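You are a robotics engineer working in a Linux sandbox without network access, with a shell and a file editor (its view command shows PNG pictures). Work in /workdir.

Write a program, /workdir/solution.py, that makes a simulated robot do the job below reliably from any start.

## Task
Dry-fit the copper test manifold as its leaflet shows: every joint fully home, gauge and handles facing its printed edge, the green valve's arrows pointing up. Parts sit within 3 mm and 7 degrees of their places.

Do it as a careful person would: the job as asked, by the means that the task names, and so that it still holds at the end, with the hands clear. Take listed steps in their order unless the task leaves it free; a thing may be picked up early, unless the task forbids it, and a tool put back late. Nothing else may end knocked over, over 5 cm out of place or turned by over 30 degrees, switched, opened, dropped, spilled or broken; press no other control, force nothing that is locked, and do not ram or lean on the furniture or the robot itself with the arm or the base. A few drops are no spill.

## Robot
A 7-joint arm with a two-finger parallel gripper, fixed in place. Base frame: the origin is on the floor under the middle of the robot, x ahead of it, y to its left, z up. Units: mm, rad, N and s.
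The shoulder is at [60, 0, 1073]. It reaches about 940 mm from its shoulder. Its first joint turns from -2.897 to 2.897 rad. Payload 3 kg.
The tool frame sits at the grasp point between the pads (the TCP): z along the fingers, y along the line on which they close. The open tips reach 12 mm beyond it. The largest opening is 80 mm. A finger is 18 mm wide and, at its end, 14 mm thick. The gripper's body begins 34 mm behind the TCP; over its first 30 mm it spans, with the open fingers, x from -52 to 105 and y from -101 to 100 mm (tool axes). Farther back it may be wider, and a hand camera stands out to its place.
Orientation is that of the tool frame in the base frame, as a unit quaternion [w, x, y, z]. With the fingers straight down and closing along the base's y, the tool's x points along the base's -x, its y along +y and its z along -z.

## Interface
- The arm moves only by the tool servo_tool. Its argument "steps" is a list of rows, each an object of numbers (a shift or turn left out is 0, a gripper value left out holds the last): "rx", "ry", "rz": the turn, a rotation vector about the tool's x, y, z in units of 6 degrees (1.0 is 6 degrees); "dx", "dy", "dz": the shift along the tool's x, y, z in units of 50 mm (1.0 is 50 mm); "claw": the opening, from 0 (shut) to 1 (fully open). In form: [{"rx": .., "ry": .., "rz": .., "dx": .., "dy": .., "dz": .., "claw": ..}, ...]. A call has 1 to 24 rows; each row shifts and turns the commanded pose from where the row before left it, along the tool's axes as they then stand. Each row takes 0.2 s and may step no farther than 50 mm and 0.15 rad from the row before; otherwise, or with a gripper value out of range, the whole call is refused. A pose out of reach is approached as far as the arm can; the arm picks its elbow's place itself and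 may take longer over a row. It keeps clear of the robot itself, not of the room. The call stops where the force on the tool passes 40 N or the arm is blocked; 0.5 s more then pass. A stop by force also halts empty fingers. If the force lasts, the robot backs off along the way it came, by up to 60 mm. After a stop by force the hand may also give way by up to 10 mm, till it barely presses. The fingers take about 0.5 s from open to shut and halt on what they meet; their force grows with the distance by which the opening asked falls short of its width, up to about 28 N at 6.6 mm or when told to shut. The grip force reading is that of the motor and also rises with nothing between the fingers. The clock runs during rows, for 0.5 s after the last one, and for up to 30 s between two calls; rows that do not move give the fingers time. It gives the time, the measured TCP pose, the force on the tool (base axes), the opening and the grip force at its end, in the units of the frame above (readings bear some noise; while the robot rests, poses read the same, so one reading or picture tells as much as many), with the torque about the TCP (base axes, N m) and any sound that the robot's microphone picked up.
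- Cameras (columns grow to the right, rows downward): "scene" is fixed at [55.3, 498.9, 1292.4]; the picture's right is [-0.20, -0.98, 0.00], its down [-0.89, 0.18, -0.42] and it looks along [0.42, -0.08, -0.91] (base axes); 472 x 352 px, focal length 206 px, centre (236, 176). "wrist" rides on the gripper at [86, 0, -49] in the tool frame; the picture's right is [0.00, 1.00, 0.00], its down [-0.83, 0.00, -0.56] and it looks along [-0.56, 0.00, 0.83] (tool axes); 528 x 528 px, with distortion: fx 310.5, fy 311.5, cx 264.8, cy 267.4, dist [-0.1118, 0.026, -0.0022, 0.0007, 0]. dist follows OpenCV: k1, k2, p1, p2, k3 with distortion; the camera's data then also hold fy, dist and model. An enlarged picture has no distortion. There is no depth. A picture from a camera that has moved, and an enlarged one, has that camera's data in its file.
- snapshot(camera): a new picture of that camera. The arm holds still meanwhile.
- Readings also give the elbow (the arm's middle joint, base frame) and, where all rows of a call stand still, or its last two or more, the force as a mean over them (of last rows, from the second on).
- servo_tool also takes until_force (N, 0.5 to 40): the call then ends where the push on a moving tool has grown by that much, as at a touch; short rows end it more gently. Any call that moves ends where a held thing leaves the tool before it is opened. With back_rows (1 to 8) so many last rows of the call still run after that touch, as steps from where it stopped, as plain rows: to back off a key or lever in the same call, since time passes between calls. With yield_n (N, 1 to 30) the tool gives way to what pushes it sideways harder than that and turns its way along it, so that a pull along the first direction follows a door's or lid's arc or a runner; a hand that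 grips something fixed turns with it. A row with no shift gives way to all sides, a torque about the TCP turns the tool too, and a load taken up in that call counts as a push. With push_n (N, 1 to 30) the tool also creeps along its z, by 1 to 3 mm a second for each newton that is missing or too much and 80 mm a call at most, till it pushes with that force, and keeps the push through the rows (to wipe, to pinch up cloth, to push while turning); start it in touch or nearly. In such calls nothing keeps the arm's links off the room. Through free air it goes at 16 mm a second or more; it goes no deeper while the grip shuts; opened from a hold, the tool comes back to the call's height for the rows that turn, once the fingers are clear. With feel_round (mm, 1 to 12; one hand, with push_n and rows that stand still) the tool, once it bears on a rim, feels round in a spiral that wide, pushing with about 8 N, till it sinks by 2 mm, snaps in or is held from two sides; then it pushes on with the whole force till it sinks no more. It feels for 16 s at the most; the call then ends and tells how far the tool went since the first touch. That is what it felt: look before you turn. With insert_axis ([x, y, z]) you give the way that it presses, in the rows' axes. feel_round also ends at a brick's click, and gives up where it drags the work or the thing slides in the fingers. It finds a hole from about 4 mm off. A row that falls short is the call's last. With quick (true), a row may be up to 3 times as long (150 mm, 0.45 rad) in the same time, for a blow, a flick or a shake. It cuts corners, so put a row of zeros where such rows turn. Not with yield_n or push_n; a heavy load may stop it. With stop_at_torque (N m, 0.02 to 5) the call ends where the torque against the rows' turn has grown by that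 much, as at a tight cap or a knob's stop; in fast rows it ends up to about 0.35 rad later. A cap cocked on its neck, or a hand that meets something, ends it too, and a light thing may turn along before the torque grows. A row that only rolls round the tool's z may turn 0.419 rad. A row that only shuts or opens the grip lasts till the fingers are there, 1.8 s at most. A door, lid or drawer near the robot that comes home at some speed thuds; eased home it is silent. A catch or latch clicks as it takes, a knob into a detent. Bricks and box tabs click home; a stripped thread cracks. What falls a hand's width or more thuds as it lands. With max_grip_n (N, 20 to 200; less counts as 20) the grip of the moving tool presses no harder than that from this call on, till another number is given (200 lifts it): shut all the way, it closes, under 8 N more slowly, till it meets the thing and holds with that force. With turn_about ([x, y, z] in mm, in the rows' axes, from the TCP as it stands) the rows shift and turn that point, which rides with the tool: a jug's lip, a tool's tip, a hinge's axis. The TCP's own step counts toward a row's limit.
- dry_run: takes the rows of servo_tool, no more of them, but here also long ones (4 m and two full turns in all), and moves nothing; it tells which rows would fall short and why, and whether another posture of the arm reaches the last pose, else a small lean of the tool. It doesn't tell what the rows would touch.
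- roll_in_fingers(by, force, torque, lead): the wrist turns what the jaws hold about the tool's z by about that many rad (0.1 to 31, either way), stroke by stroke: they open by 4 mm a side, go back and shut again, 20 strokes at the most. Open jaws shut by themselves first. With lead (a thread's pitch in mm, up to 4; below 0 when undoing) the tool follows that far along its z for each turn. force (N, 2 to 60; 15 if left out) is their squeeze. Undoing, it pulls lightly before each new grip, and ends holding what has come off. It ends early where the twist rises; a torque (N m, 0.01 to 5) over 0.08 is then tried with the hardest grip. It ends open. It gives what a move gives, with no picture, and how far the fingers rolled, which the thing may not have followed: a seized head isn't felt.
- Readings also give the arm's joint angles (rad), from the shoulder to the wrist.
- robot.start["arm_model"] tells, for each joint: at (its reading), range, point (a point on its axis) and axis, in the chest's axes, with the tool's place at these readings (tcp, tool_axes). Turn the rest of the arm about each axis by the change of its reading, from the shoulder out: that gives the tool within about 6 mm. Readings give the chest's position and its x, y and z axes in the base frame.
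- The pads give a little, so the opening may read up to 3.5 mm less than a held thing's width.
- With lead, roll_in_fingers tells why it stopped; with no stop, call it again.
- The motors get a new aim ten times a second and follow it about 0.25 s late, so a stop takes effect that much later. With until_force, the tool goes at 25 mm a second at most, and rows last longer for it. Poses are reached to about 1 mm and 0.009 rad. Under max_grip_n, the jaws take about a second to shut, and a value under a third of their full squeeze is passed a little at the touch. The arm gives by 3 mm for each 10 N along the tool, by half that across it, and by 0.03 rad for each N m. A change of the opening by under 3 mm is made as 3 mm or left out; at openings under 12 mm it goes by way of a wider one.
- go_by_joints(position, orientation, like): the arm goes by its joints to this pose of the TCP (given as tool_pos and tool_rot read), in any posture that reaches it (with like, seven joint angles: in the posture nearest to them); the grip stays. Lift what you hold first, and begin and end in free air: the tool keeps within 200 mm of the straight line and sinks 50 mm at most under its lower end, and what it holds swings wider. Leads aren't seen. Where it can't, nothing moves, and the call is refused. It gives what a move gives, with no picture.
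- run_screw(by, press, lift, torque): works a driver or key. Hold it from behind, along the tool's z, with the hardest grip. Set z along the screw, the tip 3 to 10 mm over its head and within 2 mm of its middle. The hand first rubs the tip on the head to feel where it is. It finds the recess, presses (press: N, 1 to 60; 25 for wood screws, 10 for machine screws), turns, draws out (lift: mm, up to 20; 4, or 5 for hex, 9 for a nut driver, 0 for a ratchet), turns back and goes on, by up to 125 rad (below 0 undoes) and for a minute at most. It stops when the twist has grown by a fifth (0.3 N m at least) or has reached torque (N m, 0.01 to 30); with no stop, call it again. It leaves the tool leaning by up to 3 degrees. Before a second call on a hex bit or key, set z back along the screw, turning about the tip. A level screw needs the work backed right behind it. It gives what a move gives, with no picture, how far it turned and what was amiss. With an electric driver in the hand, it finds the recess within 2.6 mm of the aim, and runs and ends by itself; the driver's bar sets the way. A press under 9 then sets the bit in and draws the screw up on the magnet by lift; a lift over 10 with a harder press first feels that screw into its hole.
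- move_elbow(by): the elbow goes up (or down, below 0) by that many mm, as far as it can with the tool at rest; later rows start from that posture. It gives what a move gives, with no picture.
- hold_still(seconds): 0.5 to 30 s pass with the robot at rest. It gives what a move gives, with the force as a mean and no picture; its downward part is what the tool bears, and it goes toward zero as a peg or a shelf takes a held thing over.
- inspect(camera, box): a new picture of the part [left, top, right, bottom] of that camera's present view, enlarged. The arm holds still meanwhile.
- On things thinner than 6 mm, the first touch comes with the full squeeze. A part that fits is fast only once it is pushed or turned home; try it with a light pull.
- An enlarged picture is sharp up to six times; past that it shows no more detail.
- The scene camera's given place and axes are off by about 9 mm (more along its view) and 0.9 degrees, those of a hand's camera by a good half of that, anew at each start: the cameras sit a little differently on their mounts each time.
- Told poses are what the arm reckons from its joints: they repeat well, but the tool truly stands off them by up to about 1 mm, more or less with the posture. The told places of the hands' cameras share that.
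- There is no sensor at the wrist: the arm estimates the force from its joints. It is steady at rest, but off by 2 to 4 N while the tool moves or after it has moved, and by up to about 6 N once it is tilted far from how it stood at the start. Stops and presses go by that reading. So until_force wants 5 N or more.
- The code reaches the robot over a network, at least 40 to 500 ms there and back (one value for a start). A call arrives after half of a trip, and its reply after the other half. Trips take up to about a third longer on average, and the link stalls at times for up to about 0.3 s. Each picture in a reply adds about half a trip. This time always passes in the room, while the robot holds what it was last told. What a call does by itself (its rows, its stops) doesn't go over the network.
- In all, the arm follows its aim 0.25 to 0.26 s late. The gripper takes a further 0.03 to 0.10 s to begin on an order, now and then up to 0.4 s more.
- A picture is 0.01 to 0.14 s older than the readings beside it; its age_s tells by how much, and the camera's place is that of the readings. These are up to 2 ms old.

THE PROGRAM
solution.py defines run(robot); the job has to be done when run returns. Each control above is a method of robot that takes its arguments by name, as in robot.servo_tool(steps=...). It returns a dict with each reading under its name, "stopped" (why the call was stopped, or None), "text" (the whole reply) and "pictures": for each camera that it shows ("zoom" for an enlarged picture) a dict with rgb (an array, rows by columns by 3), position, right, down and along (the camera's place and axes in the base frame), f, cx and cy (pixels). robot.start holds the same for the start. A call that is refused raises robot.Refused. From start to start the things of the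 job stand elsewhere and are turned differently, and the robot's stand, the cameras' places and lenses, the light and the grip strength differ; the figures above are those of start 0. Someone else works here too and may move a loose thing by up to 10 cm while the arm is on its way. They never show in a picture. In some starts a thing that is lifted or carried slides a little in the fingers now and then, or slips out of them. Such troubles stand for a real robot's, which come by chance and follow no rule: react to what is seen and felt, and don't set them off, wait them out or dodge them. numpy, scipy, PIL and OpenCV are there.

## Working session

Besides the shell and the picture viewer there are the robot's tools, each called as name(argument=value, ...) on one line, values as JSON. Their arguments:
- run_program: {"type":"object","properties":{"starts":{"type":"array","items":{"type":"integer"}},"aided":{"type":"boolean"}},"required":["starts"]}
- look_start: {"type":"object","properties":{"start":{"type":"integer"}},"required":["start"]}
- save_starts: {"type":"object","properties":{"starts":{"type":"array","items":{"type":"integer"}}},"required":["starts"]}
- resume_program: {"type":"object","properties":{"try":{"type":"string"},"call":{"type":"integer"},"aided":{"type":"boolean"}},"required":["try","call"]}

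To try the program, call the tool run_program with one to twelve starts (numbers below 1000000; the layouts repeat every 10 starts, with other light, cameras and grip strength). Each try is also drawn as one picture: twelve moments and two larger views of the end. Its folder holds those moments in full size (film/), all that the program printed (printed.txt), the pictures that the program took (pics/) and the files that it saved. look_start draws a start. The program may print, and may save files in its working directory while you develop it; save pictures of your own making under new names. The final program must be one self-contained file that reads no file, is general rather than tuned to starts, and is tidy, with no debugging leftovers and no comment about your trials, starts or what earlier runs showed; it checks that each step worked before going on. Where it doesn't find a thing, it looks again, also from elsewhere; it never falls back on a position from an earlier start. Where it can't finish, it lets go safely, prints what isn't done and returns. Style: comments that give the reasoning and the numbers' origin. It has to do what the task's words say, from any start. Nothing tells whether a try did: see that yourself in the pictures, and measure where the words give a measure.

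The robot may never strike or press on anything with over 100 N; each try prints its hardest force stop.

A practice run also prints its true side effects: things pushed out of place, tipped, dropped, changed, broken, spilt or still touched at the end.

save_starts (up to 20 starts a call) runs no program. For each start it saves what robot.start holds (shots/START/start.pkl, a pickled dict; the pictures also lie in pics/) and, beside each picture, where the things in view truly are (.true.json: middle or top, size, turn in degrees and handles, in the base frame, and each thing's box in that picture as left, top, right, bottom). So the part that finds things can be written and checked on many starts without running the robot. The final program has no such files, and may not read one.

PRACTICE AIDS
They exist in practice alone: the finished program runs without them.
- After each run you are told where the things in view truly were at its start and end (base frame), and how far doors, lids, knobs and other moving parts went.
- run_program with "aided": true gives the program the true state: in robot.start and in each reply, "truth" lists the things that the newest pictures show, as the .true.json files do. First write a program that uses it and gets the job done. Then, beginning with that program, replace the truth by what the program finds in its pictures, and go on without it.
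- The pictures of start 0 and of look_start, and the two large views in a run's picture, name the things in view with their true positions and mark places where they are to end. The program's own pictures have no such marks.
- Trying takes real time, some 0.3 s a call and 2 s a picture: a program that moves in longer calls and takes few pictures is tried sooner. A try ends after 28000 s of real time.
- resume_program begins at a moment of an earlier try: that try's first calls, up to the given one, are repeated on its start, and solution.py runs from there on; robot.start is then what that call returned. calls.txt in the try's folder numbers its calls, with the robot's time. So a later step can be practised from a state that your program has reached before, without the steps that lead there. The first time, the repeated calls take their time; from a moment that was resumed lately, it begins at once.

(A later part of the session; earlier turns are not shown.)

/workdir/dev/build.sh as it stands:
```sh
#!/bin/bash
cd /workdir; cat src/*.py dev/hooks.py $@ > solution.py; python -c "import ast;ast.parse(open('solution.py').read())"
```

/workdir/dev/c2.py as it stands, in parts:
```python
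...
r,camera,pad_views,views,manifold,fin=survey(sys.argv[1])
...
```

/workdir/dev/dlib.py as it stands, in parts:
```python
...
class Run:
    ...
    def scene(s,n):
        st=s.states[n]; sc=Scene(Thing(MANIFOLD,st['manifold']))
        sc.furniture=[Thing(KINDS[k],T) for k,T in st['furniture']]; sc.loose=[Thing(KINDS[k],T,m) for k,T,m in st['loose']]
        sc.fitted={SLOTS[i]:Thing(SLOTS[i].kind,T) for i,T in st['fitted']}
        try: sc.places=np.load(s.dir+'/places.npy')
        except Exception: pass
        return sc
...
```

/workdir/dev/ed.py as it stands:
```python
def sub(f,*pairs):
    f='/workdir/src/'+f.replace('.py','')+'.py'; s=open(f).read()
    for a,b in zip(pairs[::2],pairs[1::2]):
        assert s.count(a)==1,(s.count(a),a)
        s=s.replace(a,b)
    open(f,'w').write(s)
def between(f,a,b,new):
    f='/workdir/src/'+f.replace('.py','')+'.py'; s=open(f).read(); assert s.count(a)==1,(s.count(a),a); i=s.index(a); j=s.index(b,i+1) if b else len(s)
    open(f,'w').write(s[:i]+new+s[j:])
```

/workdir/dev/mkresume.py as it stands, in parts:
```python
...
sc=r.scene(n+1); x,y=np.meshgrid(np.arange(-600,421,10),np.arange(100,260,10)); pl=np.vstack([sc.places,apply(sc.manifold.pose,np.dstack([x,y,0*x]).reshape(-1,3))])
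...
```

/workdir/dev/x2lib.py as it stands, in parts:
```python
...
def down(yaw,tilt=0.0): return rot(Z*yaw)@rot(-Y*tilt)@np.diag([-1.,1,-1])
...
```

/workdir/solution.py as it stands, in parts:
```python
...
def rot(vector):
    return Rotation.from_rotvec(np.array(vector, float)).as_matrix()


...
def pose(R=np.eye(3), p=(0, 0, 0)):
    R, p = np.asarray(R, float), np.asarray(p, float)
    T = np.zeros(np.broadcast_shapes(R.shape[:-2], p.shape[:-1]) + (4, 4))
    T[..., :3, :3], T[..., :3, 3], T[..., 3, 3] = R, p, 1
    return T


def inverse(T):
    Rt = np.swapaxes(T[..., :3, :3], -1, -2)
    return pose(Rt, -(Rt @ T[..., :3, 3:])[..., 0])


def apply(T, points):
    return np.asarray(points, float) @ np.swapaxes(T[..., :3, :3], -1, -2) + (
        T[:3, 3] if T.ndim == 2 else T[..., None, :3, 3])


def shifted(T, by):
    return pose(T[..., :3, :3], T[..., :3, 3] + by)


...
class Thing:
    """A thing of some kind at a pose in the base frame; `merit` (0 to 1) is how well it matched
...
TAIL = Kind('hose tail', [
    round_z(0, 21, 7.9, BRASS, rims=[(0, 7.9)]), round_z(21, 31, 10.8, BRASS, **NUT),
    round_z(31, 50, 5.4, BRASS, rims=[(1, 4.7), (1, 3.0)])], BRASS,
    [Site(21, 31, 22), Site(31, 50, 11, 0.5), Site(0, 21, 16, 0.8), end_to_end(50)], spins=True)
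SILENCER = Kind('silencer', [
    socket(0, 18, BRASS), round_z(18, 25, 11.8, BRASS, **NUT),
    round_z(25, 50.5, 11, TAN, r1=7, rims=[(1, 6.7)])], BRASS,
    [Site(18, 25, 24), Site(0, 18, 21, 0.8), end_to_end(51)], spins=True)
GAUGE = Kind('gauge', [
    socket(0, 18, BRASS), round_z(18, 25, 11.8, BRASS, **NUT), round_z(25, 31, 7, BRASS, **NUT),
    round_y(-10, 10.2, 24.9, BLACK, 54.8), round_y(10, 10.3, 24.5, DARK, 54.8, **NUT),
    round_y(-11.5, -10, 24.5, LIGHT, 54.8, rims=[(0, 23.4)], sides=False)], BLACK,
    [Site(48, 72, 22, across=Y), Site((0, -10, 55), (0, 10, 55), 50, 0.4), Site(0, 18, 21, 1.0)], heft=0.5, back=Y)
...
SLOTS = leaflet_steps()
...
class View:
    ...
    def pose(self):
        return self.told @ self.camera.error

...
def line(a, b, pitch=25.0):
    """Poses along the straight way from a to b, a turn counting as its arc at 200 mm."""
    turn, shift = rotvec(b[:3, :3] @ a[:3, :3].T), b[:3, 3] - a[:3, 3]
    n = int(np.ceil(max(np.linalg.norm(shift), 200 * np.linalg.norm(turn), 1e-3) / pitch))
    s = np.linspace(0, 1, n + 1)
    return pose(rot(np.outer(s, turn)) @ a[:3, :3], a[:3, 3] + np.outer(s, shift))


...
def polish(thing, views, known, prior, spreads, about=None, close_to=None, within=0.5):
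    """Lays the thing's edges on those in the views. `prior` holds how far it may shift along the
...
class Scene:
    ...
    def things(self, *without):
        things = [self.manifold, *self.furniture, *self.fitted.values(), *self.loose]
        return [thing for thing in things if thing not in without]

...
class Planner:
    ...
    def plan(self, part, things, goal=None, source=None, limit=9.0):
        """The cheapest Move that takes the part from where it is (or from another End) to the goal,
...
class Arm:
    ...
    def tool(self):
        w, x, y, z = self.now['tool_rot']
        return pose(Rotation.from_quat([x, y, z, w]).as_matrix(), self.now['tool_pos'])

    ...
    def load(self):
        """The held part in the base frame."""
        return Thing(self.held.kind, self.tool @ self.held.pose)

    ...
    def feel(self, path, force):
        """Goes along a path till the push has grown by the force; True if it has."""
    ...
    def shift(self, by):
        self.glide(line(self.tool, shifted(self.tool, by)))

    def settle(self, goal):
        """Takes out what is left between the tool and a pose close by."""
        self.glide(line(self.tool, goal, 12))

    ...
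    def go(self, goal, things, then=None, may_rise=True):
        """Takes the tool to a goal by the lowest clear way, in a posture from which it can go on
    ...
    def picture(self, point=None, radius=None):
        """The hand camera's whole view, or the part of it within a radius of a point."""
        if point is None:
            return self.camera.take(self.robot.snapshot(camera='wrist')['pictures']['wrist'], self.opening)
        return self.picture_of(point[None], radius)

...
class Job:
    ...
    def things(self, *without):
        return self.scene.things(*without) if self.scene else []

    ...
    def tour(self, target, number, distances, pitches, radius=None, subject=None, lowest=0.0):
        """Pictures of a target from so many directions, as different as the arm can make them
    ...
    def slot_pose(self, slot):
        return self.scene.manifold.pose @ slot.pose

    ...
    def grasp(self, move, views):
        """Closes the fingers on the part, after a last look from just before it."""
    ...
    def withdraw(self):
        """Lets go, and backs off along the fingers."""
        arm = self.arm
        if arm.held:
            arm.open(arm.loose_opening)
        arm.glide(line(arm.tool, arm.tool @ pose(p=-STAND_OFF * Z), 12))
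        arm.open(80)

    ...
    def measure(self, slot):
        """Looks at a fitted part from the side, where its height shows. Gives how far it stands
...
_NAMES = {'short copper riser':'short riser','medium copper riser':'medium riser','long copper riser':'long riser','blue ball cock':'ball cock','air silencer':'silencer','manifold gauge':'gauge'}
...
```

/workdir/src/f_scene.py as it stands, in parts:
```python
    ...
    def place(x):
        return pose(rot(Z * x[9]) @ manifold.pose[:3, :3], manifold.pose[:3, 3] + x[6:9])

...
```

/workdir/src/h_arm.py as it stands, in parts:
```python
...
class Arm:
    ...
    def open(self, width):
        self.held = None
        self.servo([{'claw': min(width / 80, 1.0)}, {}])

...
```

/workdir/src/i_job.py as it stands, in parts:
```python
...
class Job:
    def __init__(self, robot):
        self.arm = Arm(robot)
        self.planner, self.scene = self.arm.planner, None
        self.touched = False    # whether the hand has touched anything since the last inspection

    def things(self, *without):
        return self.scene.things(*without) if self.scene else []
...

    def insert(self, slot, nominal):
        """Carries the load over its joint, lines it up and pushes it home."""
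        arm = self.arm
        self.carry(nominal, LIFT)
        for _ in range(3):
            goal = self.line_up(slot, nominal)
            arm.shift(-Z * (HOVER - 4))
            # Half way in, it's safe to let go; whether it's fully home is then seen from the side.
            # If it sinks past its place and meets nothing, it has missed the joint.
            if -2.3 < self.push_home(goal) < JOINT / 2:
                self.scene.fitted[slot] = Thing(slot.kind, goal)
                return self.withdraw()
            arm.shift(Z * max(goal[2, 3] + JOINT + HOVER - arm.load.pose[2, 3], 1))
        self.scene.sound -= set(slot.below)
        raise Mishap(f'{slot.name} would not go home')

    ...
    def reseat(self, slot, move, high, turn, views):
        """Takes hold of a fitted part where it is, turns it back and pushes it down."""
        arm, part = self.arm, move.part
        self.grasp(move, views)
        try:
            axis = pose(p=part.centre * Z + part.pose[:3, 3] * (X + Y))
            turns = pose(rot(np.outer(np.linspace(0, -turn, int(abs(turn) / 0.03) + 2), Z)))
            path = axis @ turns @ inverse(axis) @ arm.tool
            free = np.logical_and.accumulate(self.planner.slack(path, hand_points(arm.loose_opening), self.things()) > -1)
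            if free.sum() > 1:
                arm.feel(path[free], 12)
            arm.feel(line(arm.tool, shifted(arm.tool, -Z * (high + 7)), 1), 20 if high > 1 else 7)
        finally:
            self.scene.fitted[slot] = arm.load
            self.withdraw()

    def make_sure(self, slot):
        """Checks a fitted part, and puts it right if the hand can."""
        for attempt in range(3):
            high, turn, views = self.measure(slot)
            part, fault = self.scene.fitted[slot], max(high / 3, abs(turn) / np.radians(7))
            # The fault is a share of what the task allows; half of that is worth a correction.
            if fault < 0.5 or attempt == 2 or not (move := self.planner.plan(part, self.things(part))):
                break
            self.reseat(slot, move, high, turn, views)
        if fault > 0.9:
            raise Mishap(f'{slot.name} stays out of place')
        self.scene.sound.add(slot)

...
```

```bash
cd /workdir; tail -2 runs/021_start62/calls.txt; cat > dev/exp1.py <<'E'
def _show(job,label,col):
    T=_TR[0]; T=T['things'] if isinstance(T,dict) else T; Mt=pose(rot(-Z*np.pi/2),(560,20,730)); out=label
    for slot in SLOTS:
        if f'socket {col}' in slot.name:
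            nom=Thing(slot.kind,Mt@slot.pose)
            for t in T:
                if _NAMES.get(t['name'],t['name'])==slot.kind.name and np.linalg.norm(nom.centre-t['centre'])<9:
                    d=(np.array(t['centre'])-nom.centre)@Mt[:3,:3]; out+=f" | {slot.kind.name[:4]} {d[0]:.0f} {d[1]:.0f} {d[2]:.1f} t{t['tilt']}"
    print(out)
def _build(job):
    arm=job.arm; sc=job.scene
    for kind,col in ((SILENCER,5),(GAUGE,1),(TAIL,2)):
        slot=[s for s in SLOTS if s.kind is kind][0]
        _,_,views=job.measure(slot); _show(job,'before',col)
        for over,force in ((0,7),(1.5,7),(0,30),(1.5,0)):
            part=sc.fitted[slot]; move=job.planner.plan(part,job.things(part))
            job.grasp(move,views)
            nominal=Thing(kind,job.slot_pose(slot)); by=(nominal.centre-arm.load.centre)*(X+Y)+over*sc.manifold.pose[:3,1]
            arm.shift(by)
            if force: arm.feel(line(arm.tool,shifted(arm.tool,-Z*(4+force*0.4)),1),force)
            f=arm.now['force']; arm.picture(); _show(job,f'  held {np.round(f,1)} {arm.now["text"].split("]]")[-1][-60:].strip()!r}',col)
            sc.fitted[slot]=arm.load; job.withdraw()
            _,_,views=job.measure(slot); _show(job,f'after {over} {force}',col)
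Job.build=_build
E
python dev/mkresume.py 021_start62 702; cat dev/exp1.py >> solution.py
```

```text
701 1376.4 s inspect
702 1378.0 s servo_tool
```

resume_program(try="021_start62", call=702, aided=true)

```text
start 62: the program ran to its end; ended at 1717 s after 210 calls; force stops 0; side effects: none; picture: runs/022_start62/film.png
truly, at the start (base frame, mm): short copper riser middle [392.0, 9.0, 755.0], turned -14.0 degrees; blue ball cock middle [632.0, -172.0, 760.0], turned 94.0 degrees; short copper riser middle [686.0, 300.0, 755.0], turned -128.0 degrees; manifold gauge middle [420.0, -317.0, 788.0], turned -22.0 degrees; medium copper riser middle [606.0, 325.0, 785.0], turned -90.0 degrees; wheel valve middle [383.0, -408.0, 757.0], turned -88.0 degrees; hose tail middle [588.0, 20.0, 774.0], turned -98.0 degrees; medium copper riser middle [606.0, 380.0, 785.0], turned -90.0 degrees; check valve middle [381.0, -203.0, 759.0], turned -118.0 degrees; short copper riser middle [573.0, 473.0, 755.0], turned -72.0 degrees; return bend middle [455.0, 132.0, 763.0], turned -106.0 degrees; long copper riser middle [607.0, 435.0, 821.0], turned -90.0 degrees; short copper riser middle [640.0, 263.0, 755.0], turned -30.0 degrees; blue ball cock middle [693.0, -332.0, 760.0], turned 57.0 degrees; short copper riser middle [520.0, 404.0, 773.0], turned 77.0 degrees; air silencer middle [539.0, -257.0, 773.0], turned 93.0 degrees
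truly, at the end (base frame, mm): short copper riser middle [560.0, -130.0, 797.0], turned 6.0 degrees; blue ball cock middle [551.0, 170.0, 834.0], turned -89.0 degrees; short copper riser middle [560.0, 170.0, 871.0], turned -89.0 degrees; manifold gauge middle [559.0, 170.0, 918.0], turned -86.0 degrees; medium copper riser middle [560.0, 20.0, 809.0], turned -85.0 degrees; wheel valve middle [535.0, 92.0, 856.0], turned -84.0 degrees; hose tail middle [557.0, 95.0, 892.0], turned 170.0 degrees; medium copper riser middle [559.0, 95.0, 810.0], turned -151.0 degrees; check valve middle [560.0, 20.0, 858.0], turned -42.0 degrees; short copper riser middle [560.0, 20.0, 894.0], turned -70.0 degrees; return bend middle [560.0, -17.0, 934.0], turned -90.0 degrees; long copper riser middle [560.0, -55.0, 845.0], turned -152.0 degrees; short copper riser middle [560.0, 170.0, 797.0], turned -11.0 degrees; blue ball cock middle [551.0, -130.0, 834.0], turned -89.0 degrees; short copper riser middle [559.0, -130.0, 871.0], turned 30.0 degrees; air silencer middle [559.0, -130.0, 903.0], turned 121.0 degrees
ol got" | shor 0 0 0.0 t1 | ball 0 1 0.0 t1 | shor 0 2 0.0 t1 | sile 0 2 -0.2 t0
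after 1.5 7 | shor 0 0 0.0 t0 | ball -0 -0 0.0 t1 | shor -0 -1 0.0 t1 | sile -0 -1 -0.2 t1
  held [-3.2  0.  23. ] '' | shor 0 0 0.0 t1 | ball 0 1 0.0 t1 | shor 0 2 -1.0 t1 | sile 0 3 -1.2 t1
after 0 30 | shor 0 0 0.0 t0 | ball -0 -0 0.0 t1 | shor -0 -1 0.0 t1 | sile -1 -1 -0.2 t1
  held [-2.9  0.1  1.3] '' | shor 0 0 0.0 t1 | ball 0 1 0.0 t1 | shor -1 1 0.0 t1 | sile -1 1 0.8 t1
after 1.5 0 | shor 0 0 0.0 t0 | ball -0 -0 0.0 t1 | shor -0 -1 0.0 t1 | sile -0 -1 -0.2 t1
before | shor 0 0 0.0 t1 | ball -0 -0 0.0 t1 | shor -1 -1 0.0 t1 | gaug -2 -2 0.1 t1
  held [-2.4 -0.2  0.2] "ose now lies on the row's line, as far along as the tool got" | shor 0 0 0.0 t1 | ball 0 1 0.0 t0 | shor 0 1 0.0 t1 | gaug -1 0 0.1 t1
after 0 7 | shor 0 0 0.0 t0 | ball -0 -0 0.0 t0 | shor 0 0 0.0 t0 | gaug -0 -1 0.1 t0
  held [-2.8  2.2  0.6] "ose now lies on the row's line, as far along as the tool got" | shor 0 0 0.0 t1 | ball 0 1 0.0 t1 | shor 0 1 0.0 t0 | gaug 0 1 0.1 t0
after 1.5 7 | shor 0 0 0.0 t0 | ball -0 -0 0.0 t0 | shor 0 0 0.0 t0 | gaug -0 -1 0.1 t0
  held [-4.5 -0.1 26.7] '' | shor 0 0 0.0 t1 | ball 0 1 0.0 t1 | shor -1 2 -1.0 t1 | gaug -2 3 -0.9 t1
after 0 30 | shor 0 0 0.0 t0 | ball -0 -0 0.0 t1 | shor -0 -1 0.0 t1 | gaug -0 -1 0.1 t1
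  held [-4.5  1.1  0.4] '' | shor 0 0 0.0 t1 | ball 0 1 0.0 t1 | shor 0 2 0.0 t0 | gaug 0 1 0.1 t1
after 1.5 0 | shor 0 0 0.0 t0 | ball -0 -0 0.0 t0 | shor 0 0 0.0 t0 | gaug -0 -1 0.1 t0
before | medi 0 0 -0.5 t1 | whee -0 -1 -1.0 t2 | hose -0 -3 0.0 t2
  held [-3.9 -0.4  1.2] "ose now lies on the row's line, as far along as the tool got" | medi 0 0 -0.5 t1 | whee 0 1 0.0 t1 | hose -1 -1 0.0 t1
after 0 7 | medi -0 -1 0.5 t1 | whee -0 -1 -1.0 t2 | hose -0 -3 0.0 t2
  held [-2.4 -0.5 -0.1] "ose now lies on the row's line, as far along as the tool got" | medi 0 0 0.5 t1 | whee 0 1 0.0 t1 | hose -1 0 0.0 t1
after 1.5 7 | medi -0 -1 0.5 t1 | whee 1 -1 -1.0 t2 | hose -0 -3 0.0 t2
  held [-2.1 -1.   3.1] "ose now lies on the row's line, as far along as the tool got" | medi 0 1 -0.5 t1 | whee 2 2 0.0 t1 | hose 0 2 0.0 t1
after 0 30 | medi 0 0 0.5 t1 | whee 3 -1 -1.0 t2 | hose 1 -2 0.0 t2
  held [-4.  -0.3  0.6] '' | medi 0 0 0.5 t1 | whee 1 1 0.0 t1 | hose -1 0 0.0 t2
after 1.5 0 | medi -0 -1 0.5 t1 | whee 3 -1 -1.0 t2 | hose -0 -3 0.0 t2
Not done: the hose tail over socket 2, the silencer over socket 5, the gauge over socket 1.
fitted 16 calls 210 real 674 cpu 16
```

```bash
cd /workdir; cat > dev/exp2.py <<'E'
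def _build(job):
    arm=job.arm; sc=job.scene; M=sc.manifold.pose; R=M[:3,:3]
    slot=[s for s in SLOTS if s.kind is TAIL][0]; ws=slot.below[0]
    nominal=Thing(TAIL,job.slot_pose(slot))
    views=job.tour(nominal.centre,2,(170,200),(45,60),45,sc.fitted[slot]); poses=[v.tool for v in views]
    start=sc.fitted[slot]; wheel=sc.fitted[ws]
    def look(label):
        vs=[]
        for T in poses:
            arm.go(T,job.things()); arm.settle(T); vs.append(arm.picture(nominal.centre-20*Z,62))
        seen=polish(start,vs,job.things(sc.fitted[slot]),[2,2,2,.01,.01,.1],(2,1,.5,.3)); w=polish(wheel,vs,job.things(sc.fitted[ws]),[2,2,2,.01,.01,.1],(2,1,.5,.3))
        sc.fitted[slot]=seen
        T=_TR[0]; T=T['things'] if isinstance(T,dict) else T
        print(label,'tail',(seen.centre-nominal.centre)@R,np.degrees(seen.pose[:3,2]@R)[:2],'wheel top',(apply(w.pose,Z*47)-apply(job.slot_pose(ws),Z*47))@R,[(t['centre'],t['yaw']) for t in T if t['name'] in('hose tail','wheel valve')],flush=True)
        return vs
    views=look('start'); views=look('again')
    for by,tilt in ((-1.5,0),(1.5,0),(0,0),(3,0),(-1.5,0),(4.5,0),(1.5,0),(1.5,2),(3,0),(3,2),(1,0),(4.5,3)):
        part=sc.fitted[slot]; move=job.planner.plan(part,job.things(part))
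        job.grasp(move,views)
        c=pose(p=arm.load.centre); arm.settle(shifted(c@pose(rot(-R[:,0]*np.radians(tilt)))@inverse(c)@arm.tool,by*R[:,1]))
        sc.fitted[slot]=part; y=arm.tool[:3,1]@R; job.withdraw()
        views=look(f'{by} {tilt} {y[:2].round(1)}')
Job.build=_build
E
python dev/mkresume.py 021_start62 702; cat dev/exp2.py >> solution.py
```

```text
(no output)
```

resume_program(try="021_start62", call=702, aided=true)

```text
start 62: the program ran to its end; ended at 1785 s after 252 calls; force stops 0; side effects: none; picture: runs/023_start62/film.png
truly, at the start (base frame, mm): short copper riser middle [392.0, 9.0, 755.0], turned -14.0 degrees; blue ball cock middle [632.0, -172.0, 760.0], turned 94.0 degrees; short copper riser middle [686.0, 300.0, 755.0], turned -128.0 degrees; manifold gauge middle [420.0, -317.0, 788.0], turned -22.0 degrees; medium copper riser middle [606.0, 325.0, 785.0], turned -90.0 degrees; wheel valve middle [383.0, -408.0, 757.0], turned -88.0 degrees; hose tail middle [588.0, 20.0, 774.0], turned -98.0 degrees; medium copper riser middle [606.0, 380.0, 785.0], turned -90.0 degrees; check valve middle [381.0, -203.0, 759.0], turned -118.0 degrees; short copper riser middle [573.0, 473.0, 755.0], turned -72.0 degrees; return bend middle [455.0, 132.0, 763.0], turned -106.0 degrees; long copper riser middle [607.0, 435.0, 821.0], turned -90.0 degrees; short copper riser middle [640.0, 263.0, 755.0], turned -30.0 degrees; blue ball cock middle [693.0, -332.0, 760.0], turned 57.0 degrees; short copper riser middle [520.0, 404.0, 773.0], turned 77.0 degrees; air silencer middle [539.0, -257.0, 773.0], turned 93.0 degrees
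truly, at the end (base frame, mm): short copper riser middle [560.0, -130.0, 797.0], turned 5.0 degrees; blue ball cock middle [551.0, 170.0, 834.0], turned -90.0 degrees; short copper riser middle [559.0, 171.0, 871.0], turned -90.0 degrees; manifold gauge middle [558.0, 172.0, 918.0], turned -90.0 degrees; medium copper riser middle [560.0, 20.0, 809.0], turned -85.0 degrees; wheel valve middle [535.0, 93.0, 856.0], turned -87.0 degrees; hose tail middle [557.0, 94.0, 892.0], turned 166.0 degrees; medium copper riser middle [559.0, 95.0, 810.0], turned -152.0 degrees; check valve middle [560.0, 20.0, 858.0], turned -42.0 degrees; short copper riser middle [560.0, 20.0, 894.0], turned -70.0 degrees; return bend middle [560.0, -17.0, 934.0], turned -90.0 degrees; long copper riser middle [560.0, -55.0, 845.0], turned -152.0 degrees; short copper riser middle [560.0, 170.0, 797.0], turned -11.0 degrees; blue ball cock middle [550.0, -129.0, 834.0], turned -89.0 degrees; short copper riser middle [558.0, -128.0, 871.0], turned 30.0 degrees; air silencer middle [558.0, -127.0, 903.0], turned 119.0 degrees
start tail [ 1.13 -2.6   0.16] [-1.43 -0.37] wheel top [ 0.48 -1.9   0.98] [([535.0, 95.0, 856.0], -89.0), ([557.0, 95.0, 892.0], 165.0)]
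again tail [ 1.02 -2.41  0.03] [-1.48 -0.36] wheel top [ 0.4  -1.83  1.  ] [([535.0, 95.0, 856.0], -89.0), ([557.0, 95.0, 892.0], 165.0)]
-1.5 0 [-0.7  0.7] tail [ 0.73 -2.77 -0.01] [-1.5  -0.38] wheel top [ 0.46 -2.09  1.78] [([535.0, 95.0, 856.0], -89.0), ([557.0, 96.0, 892.0], 165.0)]
1.5 0 [-0.7  0.7] tail [ 1.11 -2.37 -0.05] [-1.46 -0.36] wheel top [ 0.63 -1.87  1.17] [([535.0, 95.0, 856.0], -89.0), ([557.0, 95.0, 892.0], 165.0)]
0 0 [-0.7  0.7] tail [ 0.96 -2.12 -0.27] [-1.49 -0.37] wheel top [ 0.74 -1.74  1.09] [([535.0, 95.0, 856.0], -89.0), ([557.0, 95.0, 892.0], 165.0)]
3 0 [-0.7  0.7] tail [ 1.18 -2.61 -0.2 ] [-1.48 -0.39] wheel top [ 0.69 -2.16  1.27] [([535.0, 94.0, 856.0], -89.0), ([557.0, 95.0, 892.0], 165.0)]
-1.5 0 [-0.7  0.7] tail [ 1.32 -3.36  0.24] [-1.44 -0.41] wheel top [ 0.68 -2.39  1.02] [([535.0, 94.0, 856.0], -88.0), ([557.0, 95.0, 892.0], 165.0)]
4.5 0 [-0.7  0.7] tail [ 1.56 -3.03 -0.08] [-1.49 -0.41] wheel top [ 0.87 -2.35  1.46] [([535.0, 94.0, 856.0], -88.0), ([557.0, 95.0, 892.0], 165.0)]
1.5 0 [-0.7  0.7] tail [ 1.17 -2.79  0.09] [-1.46 -0.37] wheel top [ 0.48 -2.06  1.04] [([535.0, 94.0, 856.0], -88.0), ([557.0, 95.0, 892.0], 165.0)]
1.5 2 [-0.7  0.7] tail [ 1.69 -2.86 -0.11] [-1.48 -0.38] wheel top [ 0.98 -2.14  1.31] [([535.0, 94.0, 856.0], -87.0), ([557.0, 95.0, 892.0], 166.0)]
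3 0 [-0.7  0.7] tail [ 1.47 -3.2  -0.18] [-1.49 -0.41] wheel top [ 0.8  -2.52  1.07] [([535.0, 94.0, 856.0], -87.0), ([557.0, 95.0, 892.0], 166.0)]
3 2 [-0.7  0.7] tail [ 1.63 -2.88  0.15] [-1.45 -0.4 ] wheel top [ 0.76 -2.15  1.16] [([535.0, 94.0, 856.0], -87.0), ([557.0, 95.0, 892.0], 166.0)]
1 0 [-0.7  0.7] tail [ 1.18 -2.48 -0.14] [-1.5  -0.38] wheel top [ 0.69 -2.14  1.51] [([535.0, 94.0, 856.0], -87.0), ([557.0, 95.0, 892.0], 166.0)]
4.5 3 [-0.7  0.7] tail [ 1.85 -2.91  0.02] [-1.46 -0.4 ] wheel top [ 0.99 -2.19  1.41] [([535.0, 93.0, 856.0], -87.0), ([557.0, 94.0, 892.0], 166.0)]
Not done: the hose tail over socket 2.
fitted 16 calls 252 real 178 cpu 11
```

```bash
cd /workdir; cat runs/023_start62/printed.txt | cut -c1-200
```

```text
start tail [ 1.13 -2.6   0.16] [-1.43 -0.37] wheel top [ 0.48 -1.9   0.98] [([535.0, 95.0, 856.0], -89.0), ([557.0, 95.0, 892.0], 165.0)]
again tail [ 1.02 -2.41  0.03] [-1.48 -0.36] wheel top [ 0.4  -1.83  1.  ] [([535.0, 95.0, 856.0], -89.0), ([557.0, 95.0, 892.0], 165.0)]
-1.5 0 [-0.7  0.7] tail [ 0.73 -2.77 -0.01] [-1.5  -0.38] wheel top [ 0.46 -2.09  1.78] [([535.0, 95.0, 856.0], -89.0), ([557.0, 96.0, 892.0], 165.0)]
1.5 0 [-0.7  0.7] tail [ 1.11 -2.37 -0.05] [-1.46 -0.36] wheel top [ 0.63 -1.87  1.17] [([535.0, 95.0, 856.0], -89.0), ([557.0, 95.0, 892.0], 165.0)]
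0 0 [-0.7  0.7] tail [ 0.96 -2.12 -0.27] [-1.49 -0.37] wheel top [ 0.74 -1.74  1.09] [([535.0, 95.0, 856.0], -89.0), ([557.0, 95.0, 892.0], 165.0)]
3 0 [-0.7  0.7] tail [ 1.18 -2.61 -0.2 ] [-1.48 -0.39] wheel top [ 0.69 -2.16  1.27] [([535.0, 94.0, 856.0], -89.0), ([557.0, 95.0, 892.0], 165.0)]
-1.5 0 [-0.7  0.7] tail [ 1.32 -3.36  0.24] [-1.44 -0.41] wheel top [ 0.68 -2.39  1.02] [([535.0, 94.0, 856.0], -88.0), ([557.0, 95.0, 892.0], 165.0)]
4.5 0 [-0.7  0.7] tail [ 1.56 -3.03 -0.08] [-1.49 -0.41] wheel top [ 0.87 -2.35  1.46] [([535.0, 94.0, 856.0], -88.0), ([557.0, 95.0, 892.0], 165.0)]
1.5 0 [-0.7  0.7] tail [ 1.17 -2.79  0.09] [-1.46 -0.37] wheel top [ 0.48 -2.06  1.04] [([535.0, 94.0, 856.0], -88.0), ([557.0, 95.0, 892.0], 165.0)]
1.5 2 [-0.7  0.7] tail [ 1.69 -2.86 -0.11] [-1.48 -0.38] wheel top [ 0.98 -2.14  1.31] [([535.0, 94.0, 856.0], -87.0), ([557.0, 95.0, 892.0], 166.0)]
3 0 [-0.7  0.7] tail [ 1.47 -3.2  -0.18] [-1.49 -0.41] wheel top [ 0.8  -2.52  1.07] [([535.0, 94.0, 856.0], -87.0), ([557.0, 95.0, 892.0], 166.0)]
3 2 [-0.7  0.7] tail [ 1.63 -2.88  0.15] [-1.45 -0.4 ] wheel top [ 0.76 -2.15  1.16] [([535.0, 94.0, 856.0], -87.0), ([557.0, 95.0, 892.0], 166.0)]
1 0 [-0.7  0.7] tail [ 1.18 -2.48 -0.14] [-1.5  -0.38] wheel top [ 0.69 -2.14  1.51] [([535.0, 94.0, 856.0], -87.0), ([557.0, 95.0, 892.0], 166.0)]
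4.5 3 [-0.7  0.7] tail [ 1.85 -2.91  0.02] [-1.46 -0.4 ] wheel top [ 0.99 -2.19  1.41] [([535.0, 93.0, 856.0], -87.0), ([557.0, 94.0, 892.0], 166.0)]
Not done: the hose tail over socket 2.
fitted 16 calls 252 real 178 cpu 11
```

```bash
cd /workdir; ls start0 start0/pics shots/10 shots/10/pics; python - <<'E'
import json,glob
for f in glob.glob('shots/10/pics/*.true.json'):
    d=json.load(open(f)); T=d['things'] if isinstance(d,dict) else d
    print(f, [k for k in d] if isinstance(d,dict) else '', set(k for t in T for k in t))
    for t in T:
        if 'manifold' in t['name'] and 'gauge' not in t['name']: print(t)
E
```

```text
shots/10:
pics
start.pkl

shots/10/pics:
000_scene.json
000_scene.png
000_scene.true.json
000_wrist.json
000_wrist.png
000_wrist.true.json

start0:
pics

start0/pics:
000_scene.json
000_scene.png
000_wrist.json
000_wrist.png
shots/10/pics/000_wrist.true.json ['time_s', 'things'] {'yaw', 'tilt', 'centre', 'size', 'box', 'foot_top_z', 'name'}
shots/10/pics/000_scene.true.json ['time_s', 'things'] {'yaw', 'tilt', 'centre', 'size', 'box', 'foot_top_z', 'name'}
```

View /workdir/start0/pics/000_scene.png

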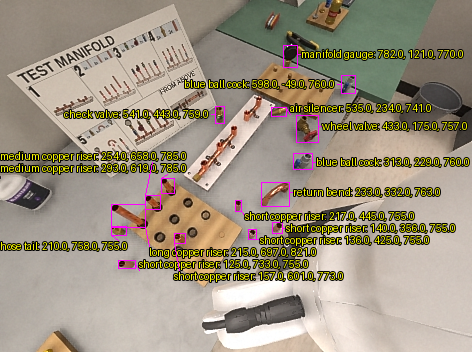

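```bash
cd /workdir/dev; sed -n '185,222p' ../src/b_models.py; cat > e1.py <<'E'
from ed import *
sub('i_job','''    def insert(self, slot, nominal):''','''    def lean_of(self, slot, part):
        """How far a fitted part's axis, at half its height, lies beside its place."""
        middle = Z * part.kind.height / 2
        return (apply(part.pose, middle) - apply(self.slot_pose(slot), middle)) * (X + Y)

    def set_upright(self, slot):
        """Each joint has a degree of play, and a stack may stay as it's left. So the load is let go
        right over its socket, or rather a little behind: the handles pull toward the printed edge."""
        if slot.below:
            self.arm.shift(np.clip(0.7 * self.scene.manifold.pose[:3, 1] - self.lean_of(slot, self.arm.load), -4, 4))

    def insert(self, slot, nominal):''',
'''                self.scene.fitted[slot] = Thing(slot.kind, goal)
                return self.withdraw()
''','''                self.set_upright(slot)
                self.scene.fitted[slot] = Thing(slot.kind, goal)
                return self.withdraw()
''','''"""Takes hold of a fitted part where it is, turns it back and pushes it down."""''','''"""Takes hold of a fitted part where it is, turns it back, pushes it down and sets it upright."""''',
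'''20 if high > 1 else 7)
''','''20 if high > 1 else 7)
            self.set_upright(slot)
''','''            # The fault is a share of what the task allows; half of that is worth a correction.
            if fault < 0.5 or attempt == 2 or not (move := self.planner.plan(part, self.things(part))):
                break
''','''            # The fault is a share of what the task allows; half of that is worth a correction. So is a lean
            # at the top of a stack, but for the handwheel's, whose weight takes up all play at once.
            leans = part.kind in (GAUGE, SILENCER) and np.linalg.norm(self.lean_of(slot, part)) > 2 and self.reseated[slot] < 2
            if (fault < 0.5 and not leans) or attempt == 2 or not (move := self.planner.plan(part, self.things(part))):
                break
            self.reseated[slot] += 1
''','''since the last inspection
''','''since the last inspection
        self.reseated = Counter()
''')
E
python e1.py; cd ..; bash dev/build.sh
```

```text
class Slot:
    """A place in the assembly. It stands on other slots, or on a socket given by its number."""

    def __init__(self, kind, *on):
        self.kind, self.below = kind, [slot for slot in on if isinstance(slot, Slot)]
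        self.columns = [slot.columns[0] for slot in self.below] or list(on)
        # The sockets' mouths are 60 mm above the bench.
        self.foot = max([slot.foot + slot.kind.height for slot in self.below], default=60) - JOINT
        along = np.array([SOCKETS[column - 1] for column in self.columns])
        self.pose, self.joints = pose(p=(along.mean(), 0, self.foot)), along - along.mean()
        self.name = f"the {kind.name} over socket {' and '.join(map(str, self.columns))}"


def leaflet_steps():
    """The slots in the leaflet's order. Within a step the low parts come first, so that the hand
    doesn't have to work beside a tall one."""
    r1, r5, r2, r3, r4 = Slot(SHORT, 1), Slot(SHORT, 5), Slot(MEDIUM, 2), Slot(MEDIUM, 3), Slot(LONG, 4)
    v1, v5, v2, v3 = Slot(COCK, r1), Slot(COCK, r5), Slot(WHEEL, r2), Slot(CHECK, r3)
    s1, s5, tail, s3 = Slot(SHORT, v1), Slot(SHORT, v5), Slot(TAIL, v2), Slot(SHORT, v3)
    return [r1, r5, r2, r3, r4, v1, v5, v2, v3, s1, s5, tail, s3,
            Slot(SILENCER, s5), Slot(GAUGE, s1), Slot(BEND, s3, r4)]


SLOTS = leaflet_steps()


def fingers(opening, pad=0.0):
    """The two fingers in the tool's frame, in slices, since they spread toward the palm."""
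    return [Box((-x - pad, side * (opening / 2 - pad), z0 - pad), (x + pad, side * (opening / 2 + y + pad), z1 + pad), ANY)
            for side in (1, -1)
            for x, y, z0, z1 in ((9, 14.5, -10, 12), (10.5, 20, -20, -10), (10.5, 26.5, -36, -20))]


# The rest of the hand in the tool's frame: palm, motor box, camera, its bracket, wrist flange.
PALM = [Box((-22, -103, -55), (22, 110, -34), ANY), Box((-32, -103, -105), (32, 110, -55), ANY),
        Box((-52, -26, -100), (-30, 26, -42), ANY), Box((68, -19, -76), (106, 19, -34), ANY),
        Box((20, -9, -105), (80, 9, -55), ANY), round_z(-210, -105, 46, ANY),
        Box((-30, -90, -170), (30, 0, -105), ANY)]
```

run_program(starts=[69,64,65,66,67,72], aided=true)

```text
start 69: the program ran to its end; ended at 1195 s after 637 calls; force stops 0; side effects: none; picture: runs/024_start69/film.png
truly, at the start (base frame, mm): short copper riser middle [534.0, 316.0, 774.0], turned 162.0 degrees; blue ball cock middle [390.0, 45.0, 760.0], turned -158.0 degrees; short copper riser middle [403.0, 177.0, 755.0], turned -33.0 degrees; manifold gauge middle [602.0, -24.0, 789.0], turned 124.0 degrees; medium copper riser middle [577.0, 360.0, 785.0], turned -82.0 degrees; wheel valve middle [319.0, -121.0, 757.0], turned 157.0 degrees; hose tail middle [341.0, 358.0, 755.0], turned 13.0 degrees; medium copper riser middle [569.0, 414.0, 785.0], turned -82.0 degrees; check valve middle [469.0, -26.0, 759.0], turned -2.0 degrees; short copper riser middle [313.0, 401.0, 755.0], turned -2.0 degrees; return bend middle [471.0, 587.0, 763.0], turned 149.0 degrees; long copper riser middle [561.0, 469.0, 821.0], turned -82.0 degrees; short copper riser middle [527.0, 32.0, 774.0], turned 89.0 degrees;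 blue ball cock middle [478.0, -330.0, 760.0], turned 95.0 degrees; short copper riser middle [591.0, 551.0, 755.0], turned -118.0 degrees; air silencer middle [685.0, 73.0, 755.0], turned -89.0 degrees
truly, at the end (base frame, mm): short copper riser middle [560.0, -30.0, 797.0], turned 175.0 degrees; blue ball cock middle [550.0, 270.0, 834.0], turned -90.0 degrees; short copper riser middle [559.0, 270.0, 871.0], turned -20.0 degrees; manifold gauge middle [558.0, 271.0, 918.0], turned -90.0 degrees; medium copper riser middle [560.0, 195.0, 810.0], turned -67.0 degrees; wheel valve middle [535.0, 195.0, 856.0], turned -90.0 degrees; hose tail middle [558.0, 195.0, 892.0], turned -50.0 degrees; medium copper riser middle [560.0, 120.0, 809.0], turned -125.0 degrees; check valve middle [560.0, 120.0, 858.0], turned 174.0 degrees; short copper riser middle [559.0, -30.0, 871.0], turned -38.0 degrees; return bend middle [560.0, 82.0, 934.0], turned -90.0 degrees; long copper riser middle [560.0, 45.0, 845.0], turned -75.0 degrees; short copper riser middle [560.0, 270.0, 797.0], turned 18.0 degrees; blue ball cock middle [551.0, -30.0, 834.0], turned -89.0 degrees; short copper riser middle [560.0, 120.0, 894.0], turned -78.0 degrees; air silencer middle [559.0, -30.0, 903.0], turned 131.0 degrees
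The manifold is dry-fitted and checked.
fitted 16 calls 637 real 877 cpu 162

start 64: the program ran to its end; ended at 1285 s after 641 calls; force stops 0; side effects: none; picture: runs/024_start64/film.png
truly, at the start (base frame, mm): short copper riser middle [302.0, 476.0, 755.0], turned -6.0 degrees; blue ball cock middle [558.0, 29.0, 760.0], turned -57.0 degrees; short copper riser middle [1.0, 724.0, 755.0], turned -132.0 degrees; manifold gauge middle [509.0, 100.0, 788.0], turned 86.0 degrees; medium copper riser middle [244.0, 718.0, 785.0], turned -38.0 degrees; wheel valve middle [670.0, 144.0, 748.0], turned -107.0 degrees; hose tail middle [279.0, 698.0, 755.0], turned 115.0 degrees; medium copper riser middle [201.0, 752.0, 785.0], turned -38.0 degrees; check valve middle [339.0, 335.0, 759.0], turned 99.0 degrees; short copper riser middle [-8.0, 518.0, 755.0], turned -148.0 degrees; return bend middle [194.0, 494.0, 763.0], turned 107.0 degrees; long copper riser middle [157.0, 785.0, 821.0], turned -38.0 degrees; short copper riser middle [288.0, 547.0, 774.0], turned 147.0 degrees; blue ball cock middle [391.0, 189.0, 760.0], turned 37.0 degrees; short copper riser middle [-35.0, 595.0, 755.0], turned -100.0 degrees; air silencer middle [583.0, 456.0, 755.0], turned 118.0 degrees
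truly, at the end (base frame, mm): short copper riser middle [275.0, 587.0, 797.0], turned 30.0 degrees; blue ball cock middle [481.0, 368.0, 834.0], turned -44.0 degrees; short copper riser middle [275.0, 587.0, 871.0], turned -180.0 degrees; manifold gauge middle [275.0, 586.0, 918.0], turned -45.0 degrees; wheel valve middle [311.0, 516.0, 856.0], turned -45.0 degrees; hose tail middle [326.0, 531.0, 892.0], turned 19.0 degrees; medium copper riser middle [382.0, 481.0, 809.0], turned -85.0 degrees; check valve middle [382.0, 481.0, 858.0], turned -136.0 degrees; short copper riser middle [382.0, 481.0, 894.0], turned -147.0 degrees; return bend middle [408.0, 455.0, 934.0], turned -45.0 degrees; long copper riser middle [435.0, 428.0, 845.0], turned -42.0 degrees; blue ball cock middle [269.0, 580.0, 834.0], turned -45.0 degrees; short copper riser middle [487.0, 375.0, 871.0], turned -17.0 degrees; air silencer middle [486.0, 375.0, 903.0], turned 161.0 degrees; fittings board middle [568.0, 222.0, 747.0], turned -41.0 degrees; manifold leaflet middle [451.0, 744.0, 863.0], turned -50.0 degrees
The manifold is dry-fitted and checked.
fitted 16 calls 641 real 903 cpu 166

start 65: the program ran to its end; ended at 1500 s after 699 calls; force stops 0; side effects: none; picture: runs/024_start65/film.png
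truly, at the start (base frame, mm): short copper riser middle [114.0, 431.0, 755.0], turned 151.0 degrees; blue ball cock middle [602.0, 275.0, 778.0], turned -134.0 degrees; short copper riser middle [388.0, 598.0, 755.0], turned 110.0 degrees; manifold gauge middle [720.0, 318.0, 770.0], turned 11.0 degrees; medium copper riser middle [274.0, 648.0, 785.0], turned -38.0 degrees; wheel valve middle [395.0, 295.0, 757.0], turned 106.0 degrees; hose tail middle [242.0, 796.0, 755.0], turned 21.0 degrees; medium copper riser middle [231.0, 682.0, 785.0], turned -38.0 degrees; check valve middle [484.0, 263.0, 759.0], turned 81.0 degrees; short copper riser middle [105.0, 702.0, 738.0], turned -129.0 degrees; return bend middle [355.0, 472.0, 782.0], turned -55.0 degrees; long copper riser middle [187.0, 716.0, 821.0], turned -38.0 degrees; short copper riser middle [257.0, 335.0, 755.0], turned 136.0 degrees; blue ball cock middle [296.0, 261.0, 760.0], turned 27.0 degrees; short copper riser middle [298.0, 394.0, 755.0], turned -158.0 degrees; air silencer middle [550.0, 314.0, 774.0], turned -137.0 degrees
truly, at the end (base frame, mm): short copper riser middle [522.0, 340.0, 871.0], turned -56.0 degrees; blue ball cock middle [304.0, 545.0, 834.0], turned -45.0 degrees; short copper riser middle [311.0, 552.0, 797.0], turned 73.0 degrees; manifold gauge middle [309.0, 551.0, 918.0], turned -45.0 degrees; medium copper riser middle [364.0, 498.0, 810.0], turned -86.0 degrees; wheel valve middle [346.0, 481.0, 856.0], turned -46.0 degrees; hose tail middle [362.0, 497.0, 892.0], turned 174.0 degrees; medium copper riser middle [417.0, 446.0, 809.0], turned -91.0 degrees; check valve middle [417.0, 446.0, 858.0], turned -122.0 degrees; short copper riser middle [417.0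, 446.0, 894.0], turned -120.0 degrees; return bend middle [443.0, 419.0, 934.0], turned -45.0 degrees; long copper riser middle [470.0, 393.0, 845.0], turned -51.0 degrees; short copper riser middle [310.0, 552.0, 871.0], turned 104.0 degrees; blue ball cock middle [516.0, 333.0, 834.0], turned -46.0 degrees; air silencer middle [522.0, 339.0, 903.0], turned 57.0 degrees; fittings board middle [605.0, 165.0, 747.0], turned -39.0 degrees
The manifold is dry-fitted and checked.
fitted 16 calls 699 real 977 cpu 157

start 66: the program ran to its end; ended at 1049 s after 588 calls; force stops 0; side effects: none; picture: runs/024_start66/film.png
truly, at the start (base frame, mm): short copper riser middle [45.0, 468.0, 755.0], turned -4.0 degrees; blue ball cock middle [199.0, 365.0, 760.0], turned -72.0 degrees; short copper riser middle [92.0, 511.0, 755.0], turned -60.0 degrees; manifold gauge middle [604.0, 222.0, 788.0], turned 69.0 degrees; medium copper riser middle [230.0, 749.0, 785.0], turned -51.0 degrees; wheel valve middle [538.0, 60.0, 757.0], turned -14.0 degrees; medium copper riser middle [196.0, 792.0, 785.0], turned -51.0 degrees; check valve middle [269.0, 273.0, 759.0], turned -120.0 degrees; short copper riser middle [280.0, 383.0, 755.0], turned 26.0 degrees; return bend middle [45.0, 568.0, 763.0], turned -163.0 degrees; long copper riser middle [162.0, 835.0, 821.0], turned -51.0 degrees; short copper riser middle [92.0, 665.0, 773.0], turned -176.0 degrees; blue ball cock middle [408.0, 285.0, 760.0], turned -23.0 degrees; air silencer middle [319.0, 345.0, 755.0], turned -72.0 degrees
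truly, at the end (base frame, mm): blue ball cock middle [446.0, 404.0, 834.0], turned -45.0 degrees; short copper riser middle [240.0, 622.0, 871.0], turned -162.0 degrees; manifold gauge middle [240.0, 622.0, 918.0], turned -45.0 degrees; medium copper riser middle [293.0, 569.0, 810.0], turned -54.0 degrees; wheel valve middle [276.0, 551.0, 856.0], turned -44.0 degrees; hose tail middle [291.0, 567.0, 892.0], turned 120.0 degrees; medium copper riser middle [346.0, 516.0, 809.0], turned -17.0 degrees; check valve middle [346.0, 516.0, 858.0], turned 15.0 degrees; short copper riser middle [240.0, 622.0, 797.0], turned 96.0 degrees; return bend middle [373.0, 490.0, 934.0], turned -45.0 degrees; long copper riser middle [399.0, 463.0, 845.0], turned -13.0 degrees; blue ball cock middle [234.0, 616.0, 834.0], turned -45.0 degrees; short copper riser middle [346.0, 516.0, 894.0], turned -153.0 degrees; air silencer middle [451.0, 409.0, 903.0], turned 87.0 degrees; manifold leaflet middle [501.0, 742.0, 863.0], turned -47.0 degrees; fittings board middle [530.0, 248.0, 747.0], turned -45.0 degrees
The manifold is dry-fitted and checked.
fitted 16 calls 588 real 828 cpu 151

start 67: the program ran to its end; ended at 1616 s after 712 calls; force stops 3, the hardest at 40 N; side effects: none; picture: runs/024_start67/film.png
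truly, at the start (base frame, mm): short copper riser middle [536.0, 628.0, 755.0], turned -76.0 degrees; blue ball cock middle [567.0, 28.0, 760.0], turned 8.0 degrees; short copper riser middle [435.0, 545.0, 755.0], turned 12.0 degrees; manifold gauge middle [506.0, -65.0, 788.0], turned 91.0 degrees; medium copper riser middle [695.0, 480.0, 785.0], turned -90.0 degrees; wheel valve middle [745.0, 55.0, 757.0], turned 13.0 degrees; hose tail middle [545.0, 426.0, 755.0], turned 143.0 degrees; medium copper riser middle [695.0, 535.0, 785.0], turned -90.0 degrees; check valve middle [721.0, 154.0, 759.0], turned -31.0 degrees; short copper riser middle [676.0, 324.0, 774.0], turned 38.0 degrees; return bend middle [447.0, 308.0, 763.0], turned 167.0 degrees; long copper riser middle [695.0, 590.0, 821.0], turned -90.0 degrees; short copper riser middle [628.0, 314.0, 774.0], turned 178.0 degrees; blue ball cock middle [428.0, 144.0, 760.0], turned 72.0 degrees; short copper riser middle [749.0, 547.0, 755.0], turned 165.0 degrees; air silencer middle [513.0, -152.0, 773.0], turned 112.0 degrees
truly, at the end (base frame, mm): blue ball cock middle [650.0, 370.0, 834.0], turned -89.0 degrees; manifold gauge middle [506.0, -65.0, 788.0], turned 91.0 degrees; wheel valve middle [635.0, 296.0, 856.0], turned -92.0 degrees; medium copper riser middle [660.0, 220.0, 809.0], turned -53.0 degrees; check valve middle [660.0, 220.0, 858.0], turned -1.0 degrees; return bend middle [447.0, 308.0, 763.0], turned 167.0 degrees; long copper riser middle [660.0, 145.0, 845.0], turned -73.0 degrees; blue ball cock middle [650.0, 70.0, 834.0], turned -90.0 degrees; short copper riser middle [658.0, 70.0, 871.0], turned 30.0 degrees; air silencer middle [513.0, -152.0, 773.0], turned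 112.0 degrees; spring clamp middle [719.0, -350.0, 742.0], turned -20.0 degrees; fittings board middle [624.0, -107.0, 747.0], turned -86.0 degrees; spring housing middle [660.0, -590.0, 794.0], turned -90.0 degrees
77 MISHAP the short riser is not where it was seen
240 MISHAP the short riser has swivelled in the fingers, so its place is chosen anew
486 MISHAP the hose tail has swivelled in the fingers, so its place is chosen anew
489 MISHAP the arm was stopped on its way (stopped in row 3: the force on the tool passed its limit at 40 N (the readings are from after the stop); the co
491 MISHAP the hose tail has swivelled in the fingers, so its place is chosen anew
494 MISHAP the arm was stopped on its way (stopped in row 3: the force on the tool passed its limit at 40 N (the readings are from after the stop); the co
497 MISHAP the arm was stopped on its way (stopped in row 3: the force on the tool passed its limit at 40 N (the readings are from after the stop); the co
499 MISHAP the hose tail has swivelled in the fingers, so its place is chosen anew
524 MISHAP the wheel valve over socket 2 is not in its joint
615 MISHAP the hose tail is not where it was seen
Stopped, since no hose tail can be found.
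Not done: the hose tail over socket 2, the short riser over socket 3, the silencer over socket 5, the gauge over socket 1, the return bend over socket 3 and 4.
fitted 11 calls 712 real 1188 cpu 304

start 72: the program ran to its end; ended at 1457 s after 808 calls; force stops 2, the hardest at 40 N; side effects: none; picture: runs/024_start72/film.png
truly, at the start (base frame, mm): short copper riser middle [392.0, 9.0, 755.0], turned -14.0 degrees; blue ball cock middle [632.0, -172.0, 760.0], turned 94.0 degrees; short copper riser middle [686.0, 300.0, 755.0], turned -128.0 degrees; manifold gauge middle [420.0, -317.0, 788.0], turned -22.0 degrees; medium copper riser middle [606.0, 325.0, 785.0], turned -90.0 degrees; wheel valve middle [383.0, -408.0, 757.0], turned -88.0 degrees; hose tail middle [588.0, 20.0, 774.0], turned -98.0 degrees; medium copper riser middle [606.0, 380.0, 785.0], turned -90.0 degrees; check valve middle [381.0, -203.0, 759.0], turned -118.0 degrees; short copper riser middle [573.0, 473.0, 755.0], turned -72.0 degrees; return bend middle [455.0, 132.0, 763.0], turned -106.0 degrees; long copper riser middle [607.0, 435.0, 821.0], turned -90.0 degrees; short copper riser middle [640.0, 263.0, 755.0], turned -31.0 degrees; blue ball cock middle [692.0, -332.0, 760.0], turned 57.0 degrees; short copper riser middle [520.0, 403.0, 773.0], turned 77.0 degrees; air silencer middle [539.0, -257.0, 773.0], turned 93.0 degrees
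truly, at the end (base frame, mm): short copper riser middle [560.0, -130.0, 797.0], turned -18.0 degrees; blue ball cock middle [551.0, 170.0, 834.0], turned -90.0 degrees; short copper riser middle [560.0, 170.0, 871.0], turned -129.0 degrees; manifold gauge middle [559.0, 170.0, 918.0], turned -90.0 degrees; medium copper riser middle [559.0, 95.0, 810.0], turned -74.0 degrees; wheel valve middle [535.0, 95.0, 856.0], turned -89.0 degrees; hose tail middle [557.0, 95.0, 892.0], turned -179.0 degrees; medium copper riser middle [560.0, 20.0, 809.0], turned -46.0 degrees; check valve middle [560.0, 20.0, 858.0], turned 66.0 degrees; short copper riser middle [560.0, 20.0, 894.0], turned -149.0 degrees; return bend middle [560.0, -18.0, 934.0], turned -90.0 degrees; long copper riser middle [560.0, -55.0, 845.0], turned -48.0 degrees; short copper riser middle [560.0, 170.0, 797.0], turned 63.0 degrees; blue ball cock middle [551.0, -130.0, 834.0], turned -90.0 degrees; short copper riser middle [559.0, -130.0, 871.0], turned 35.0 degrees; air silencer middle [559.0, -130.0, 903.0], turned 163.0 degrees
484 MISHAP the fingers met something on the way to the silencer
496 MISHAP the fingers met something on the way to the silencer
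508 MISHAP the fingers met something on the way to the silencer
520 MISHAP the fingers met something on the way to the silencer
534 MISHAP the fingers met something on the way to the silencer
546 MISHAP the fingers met something on the way to the silencer
558 MISHAP the fingers met something on the way to the silencer
570 MISHAP the fingers met something on the way to the silencer
582 MISHAP the fingers met something on the way to the silencer
594 MISHAP the fingers met something on the way to the silencer
606 MISHAP the fingers met something on the way to the silencer
618 MISHAP the fingers met something on the way to the silencer
630 MISHAP the fingers met something on the way to the silencer
642 MISHAP the fingers met something on the way to the silencer
655 MISHAP the fingers met something on the way to the silencer
The manifold is dry-fitted and checked.
fitted 16 calls 808 real 1000 cpu 178
```

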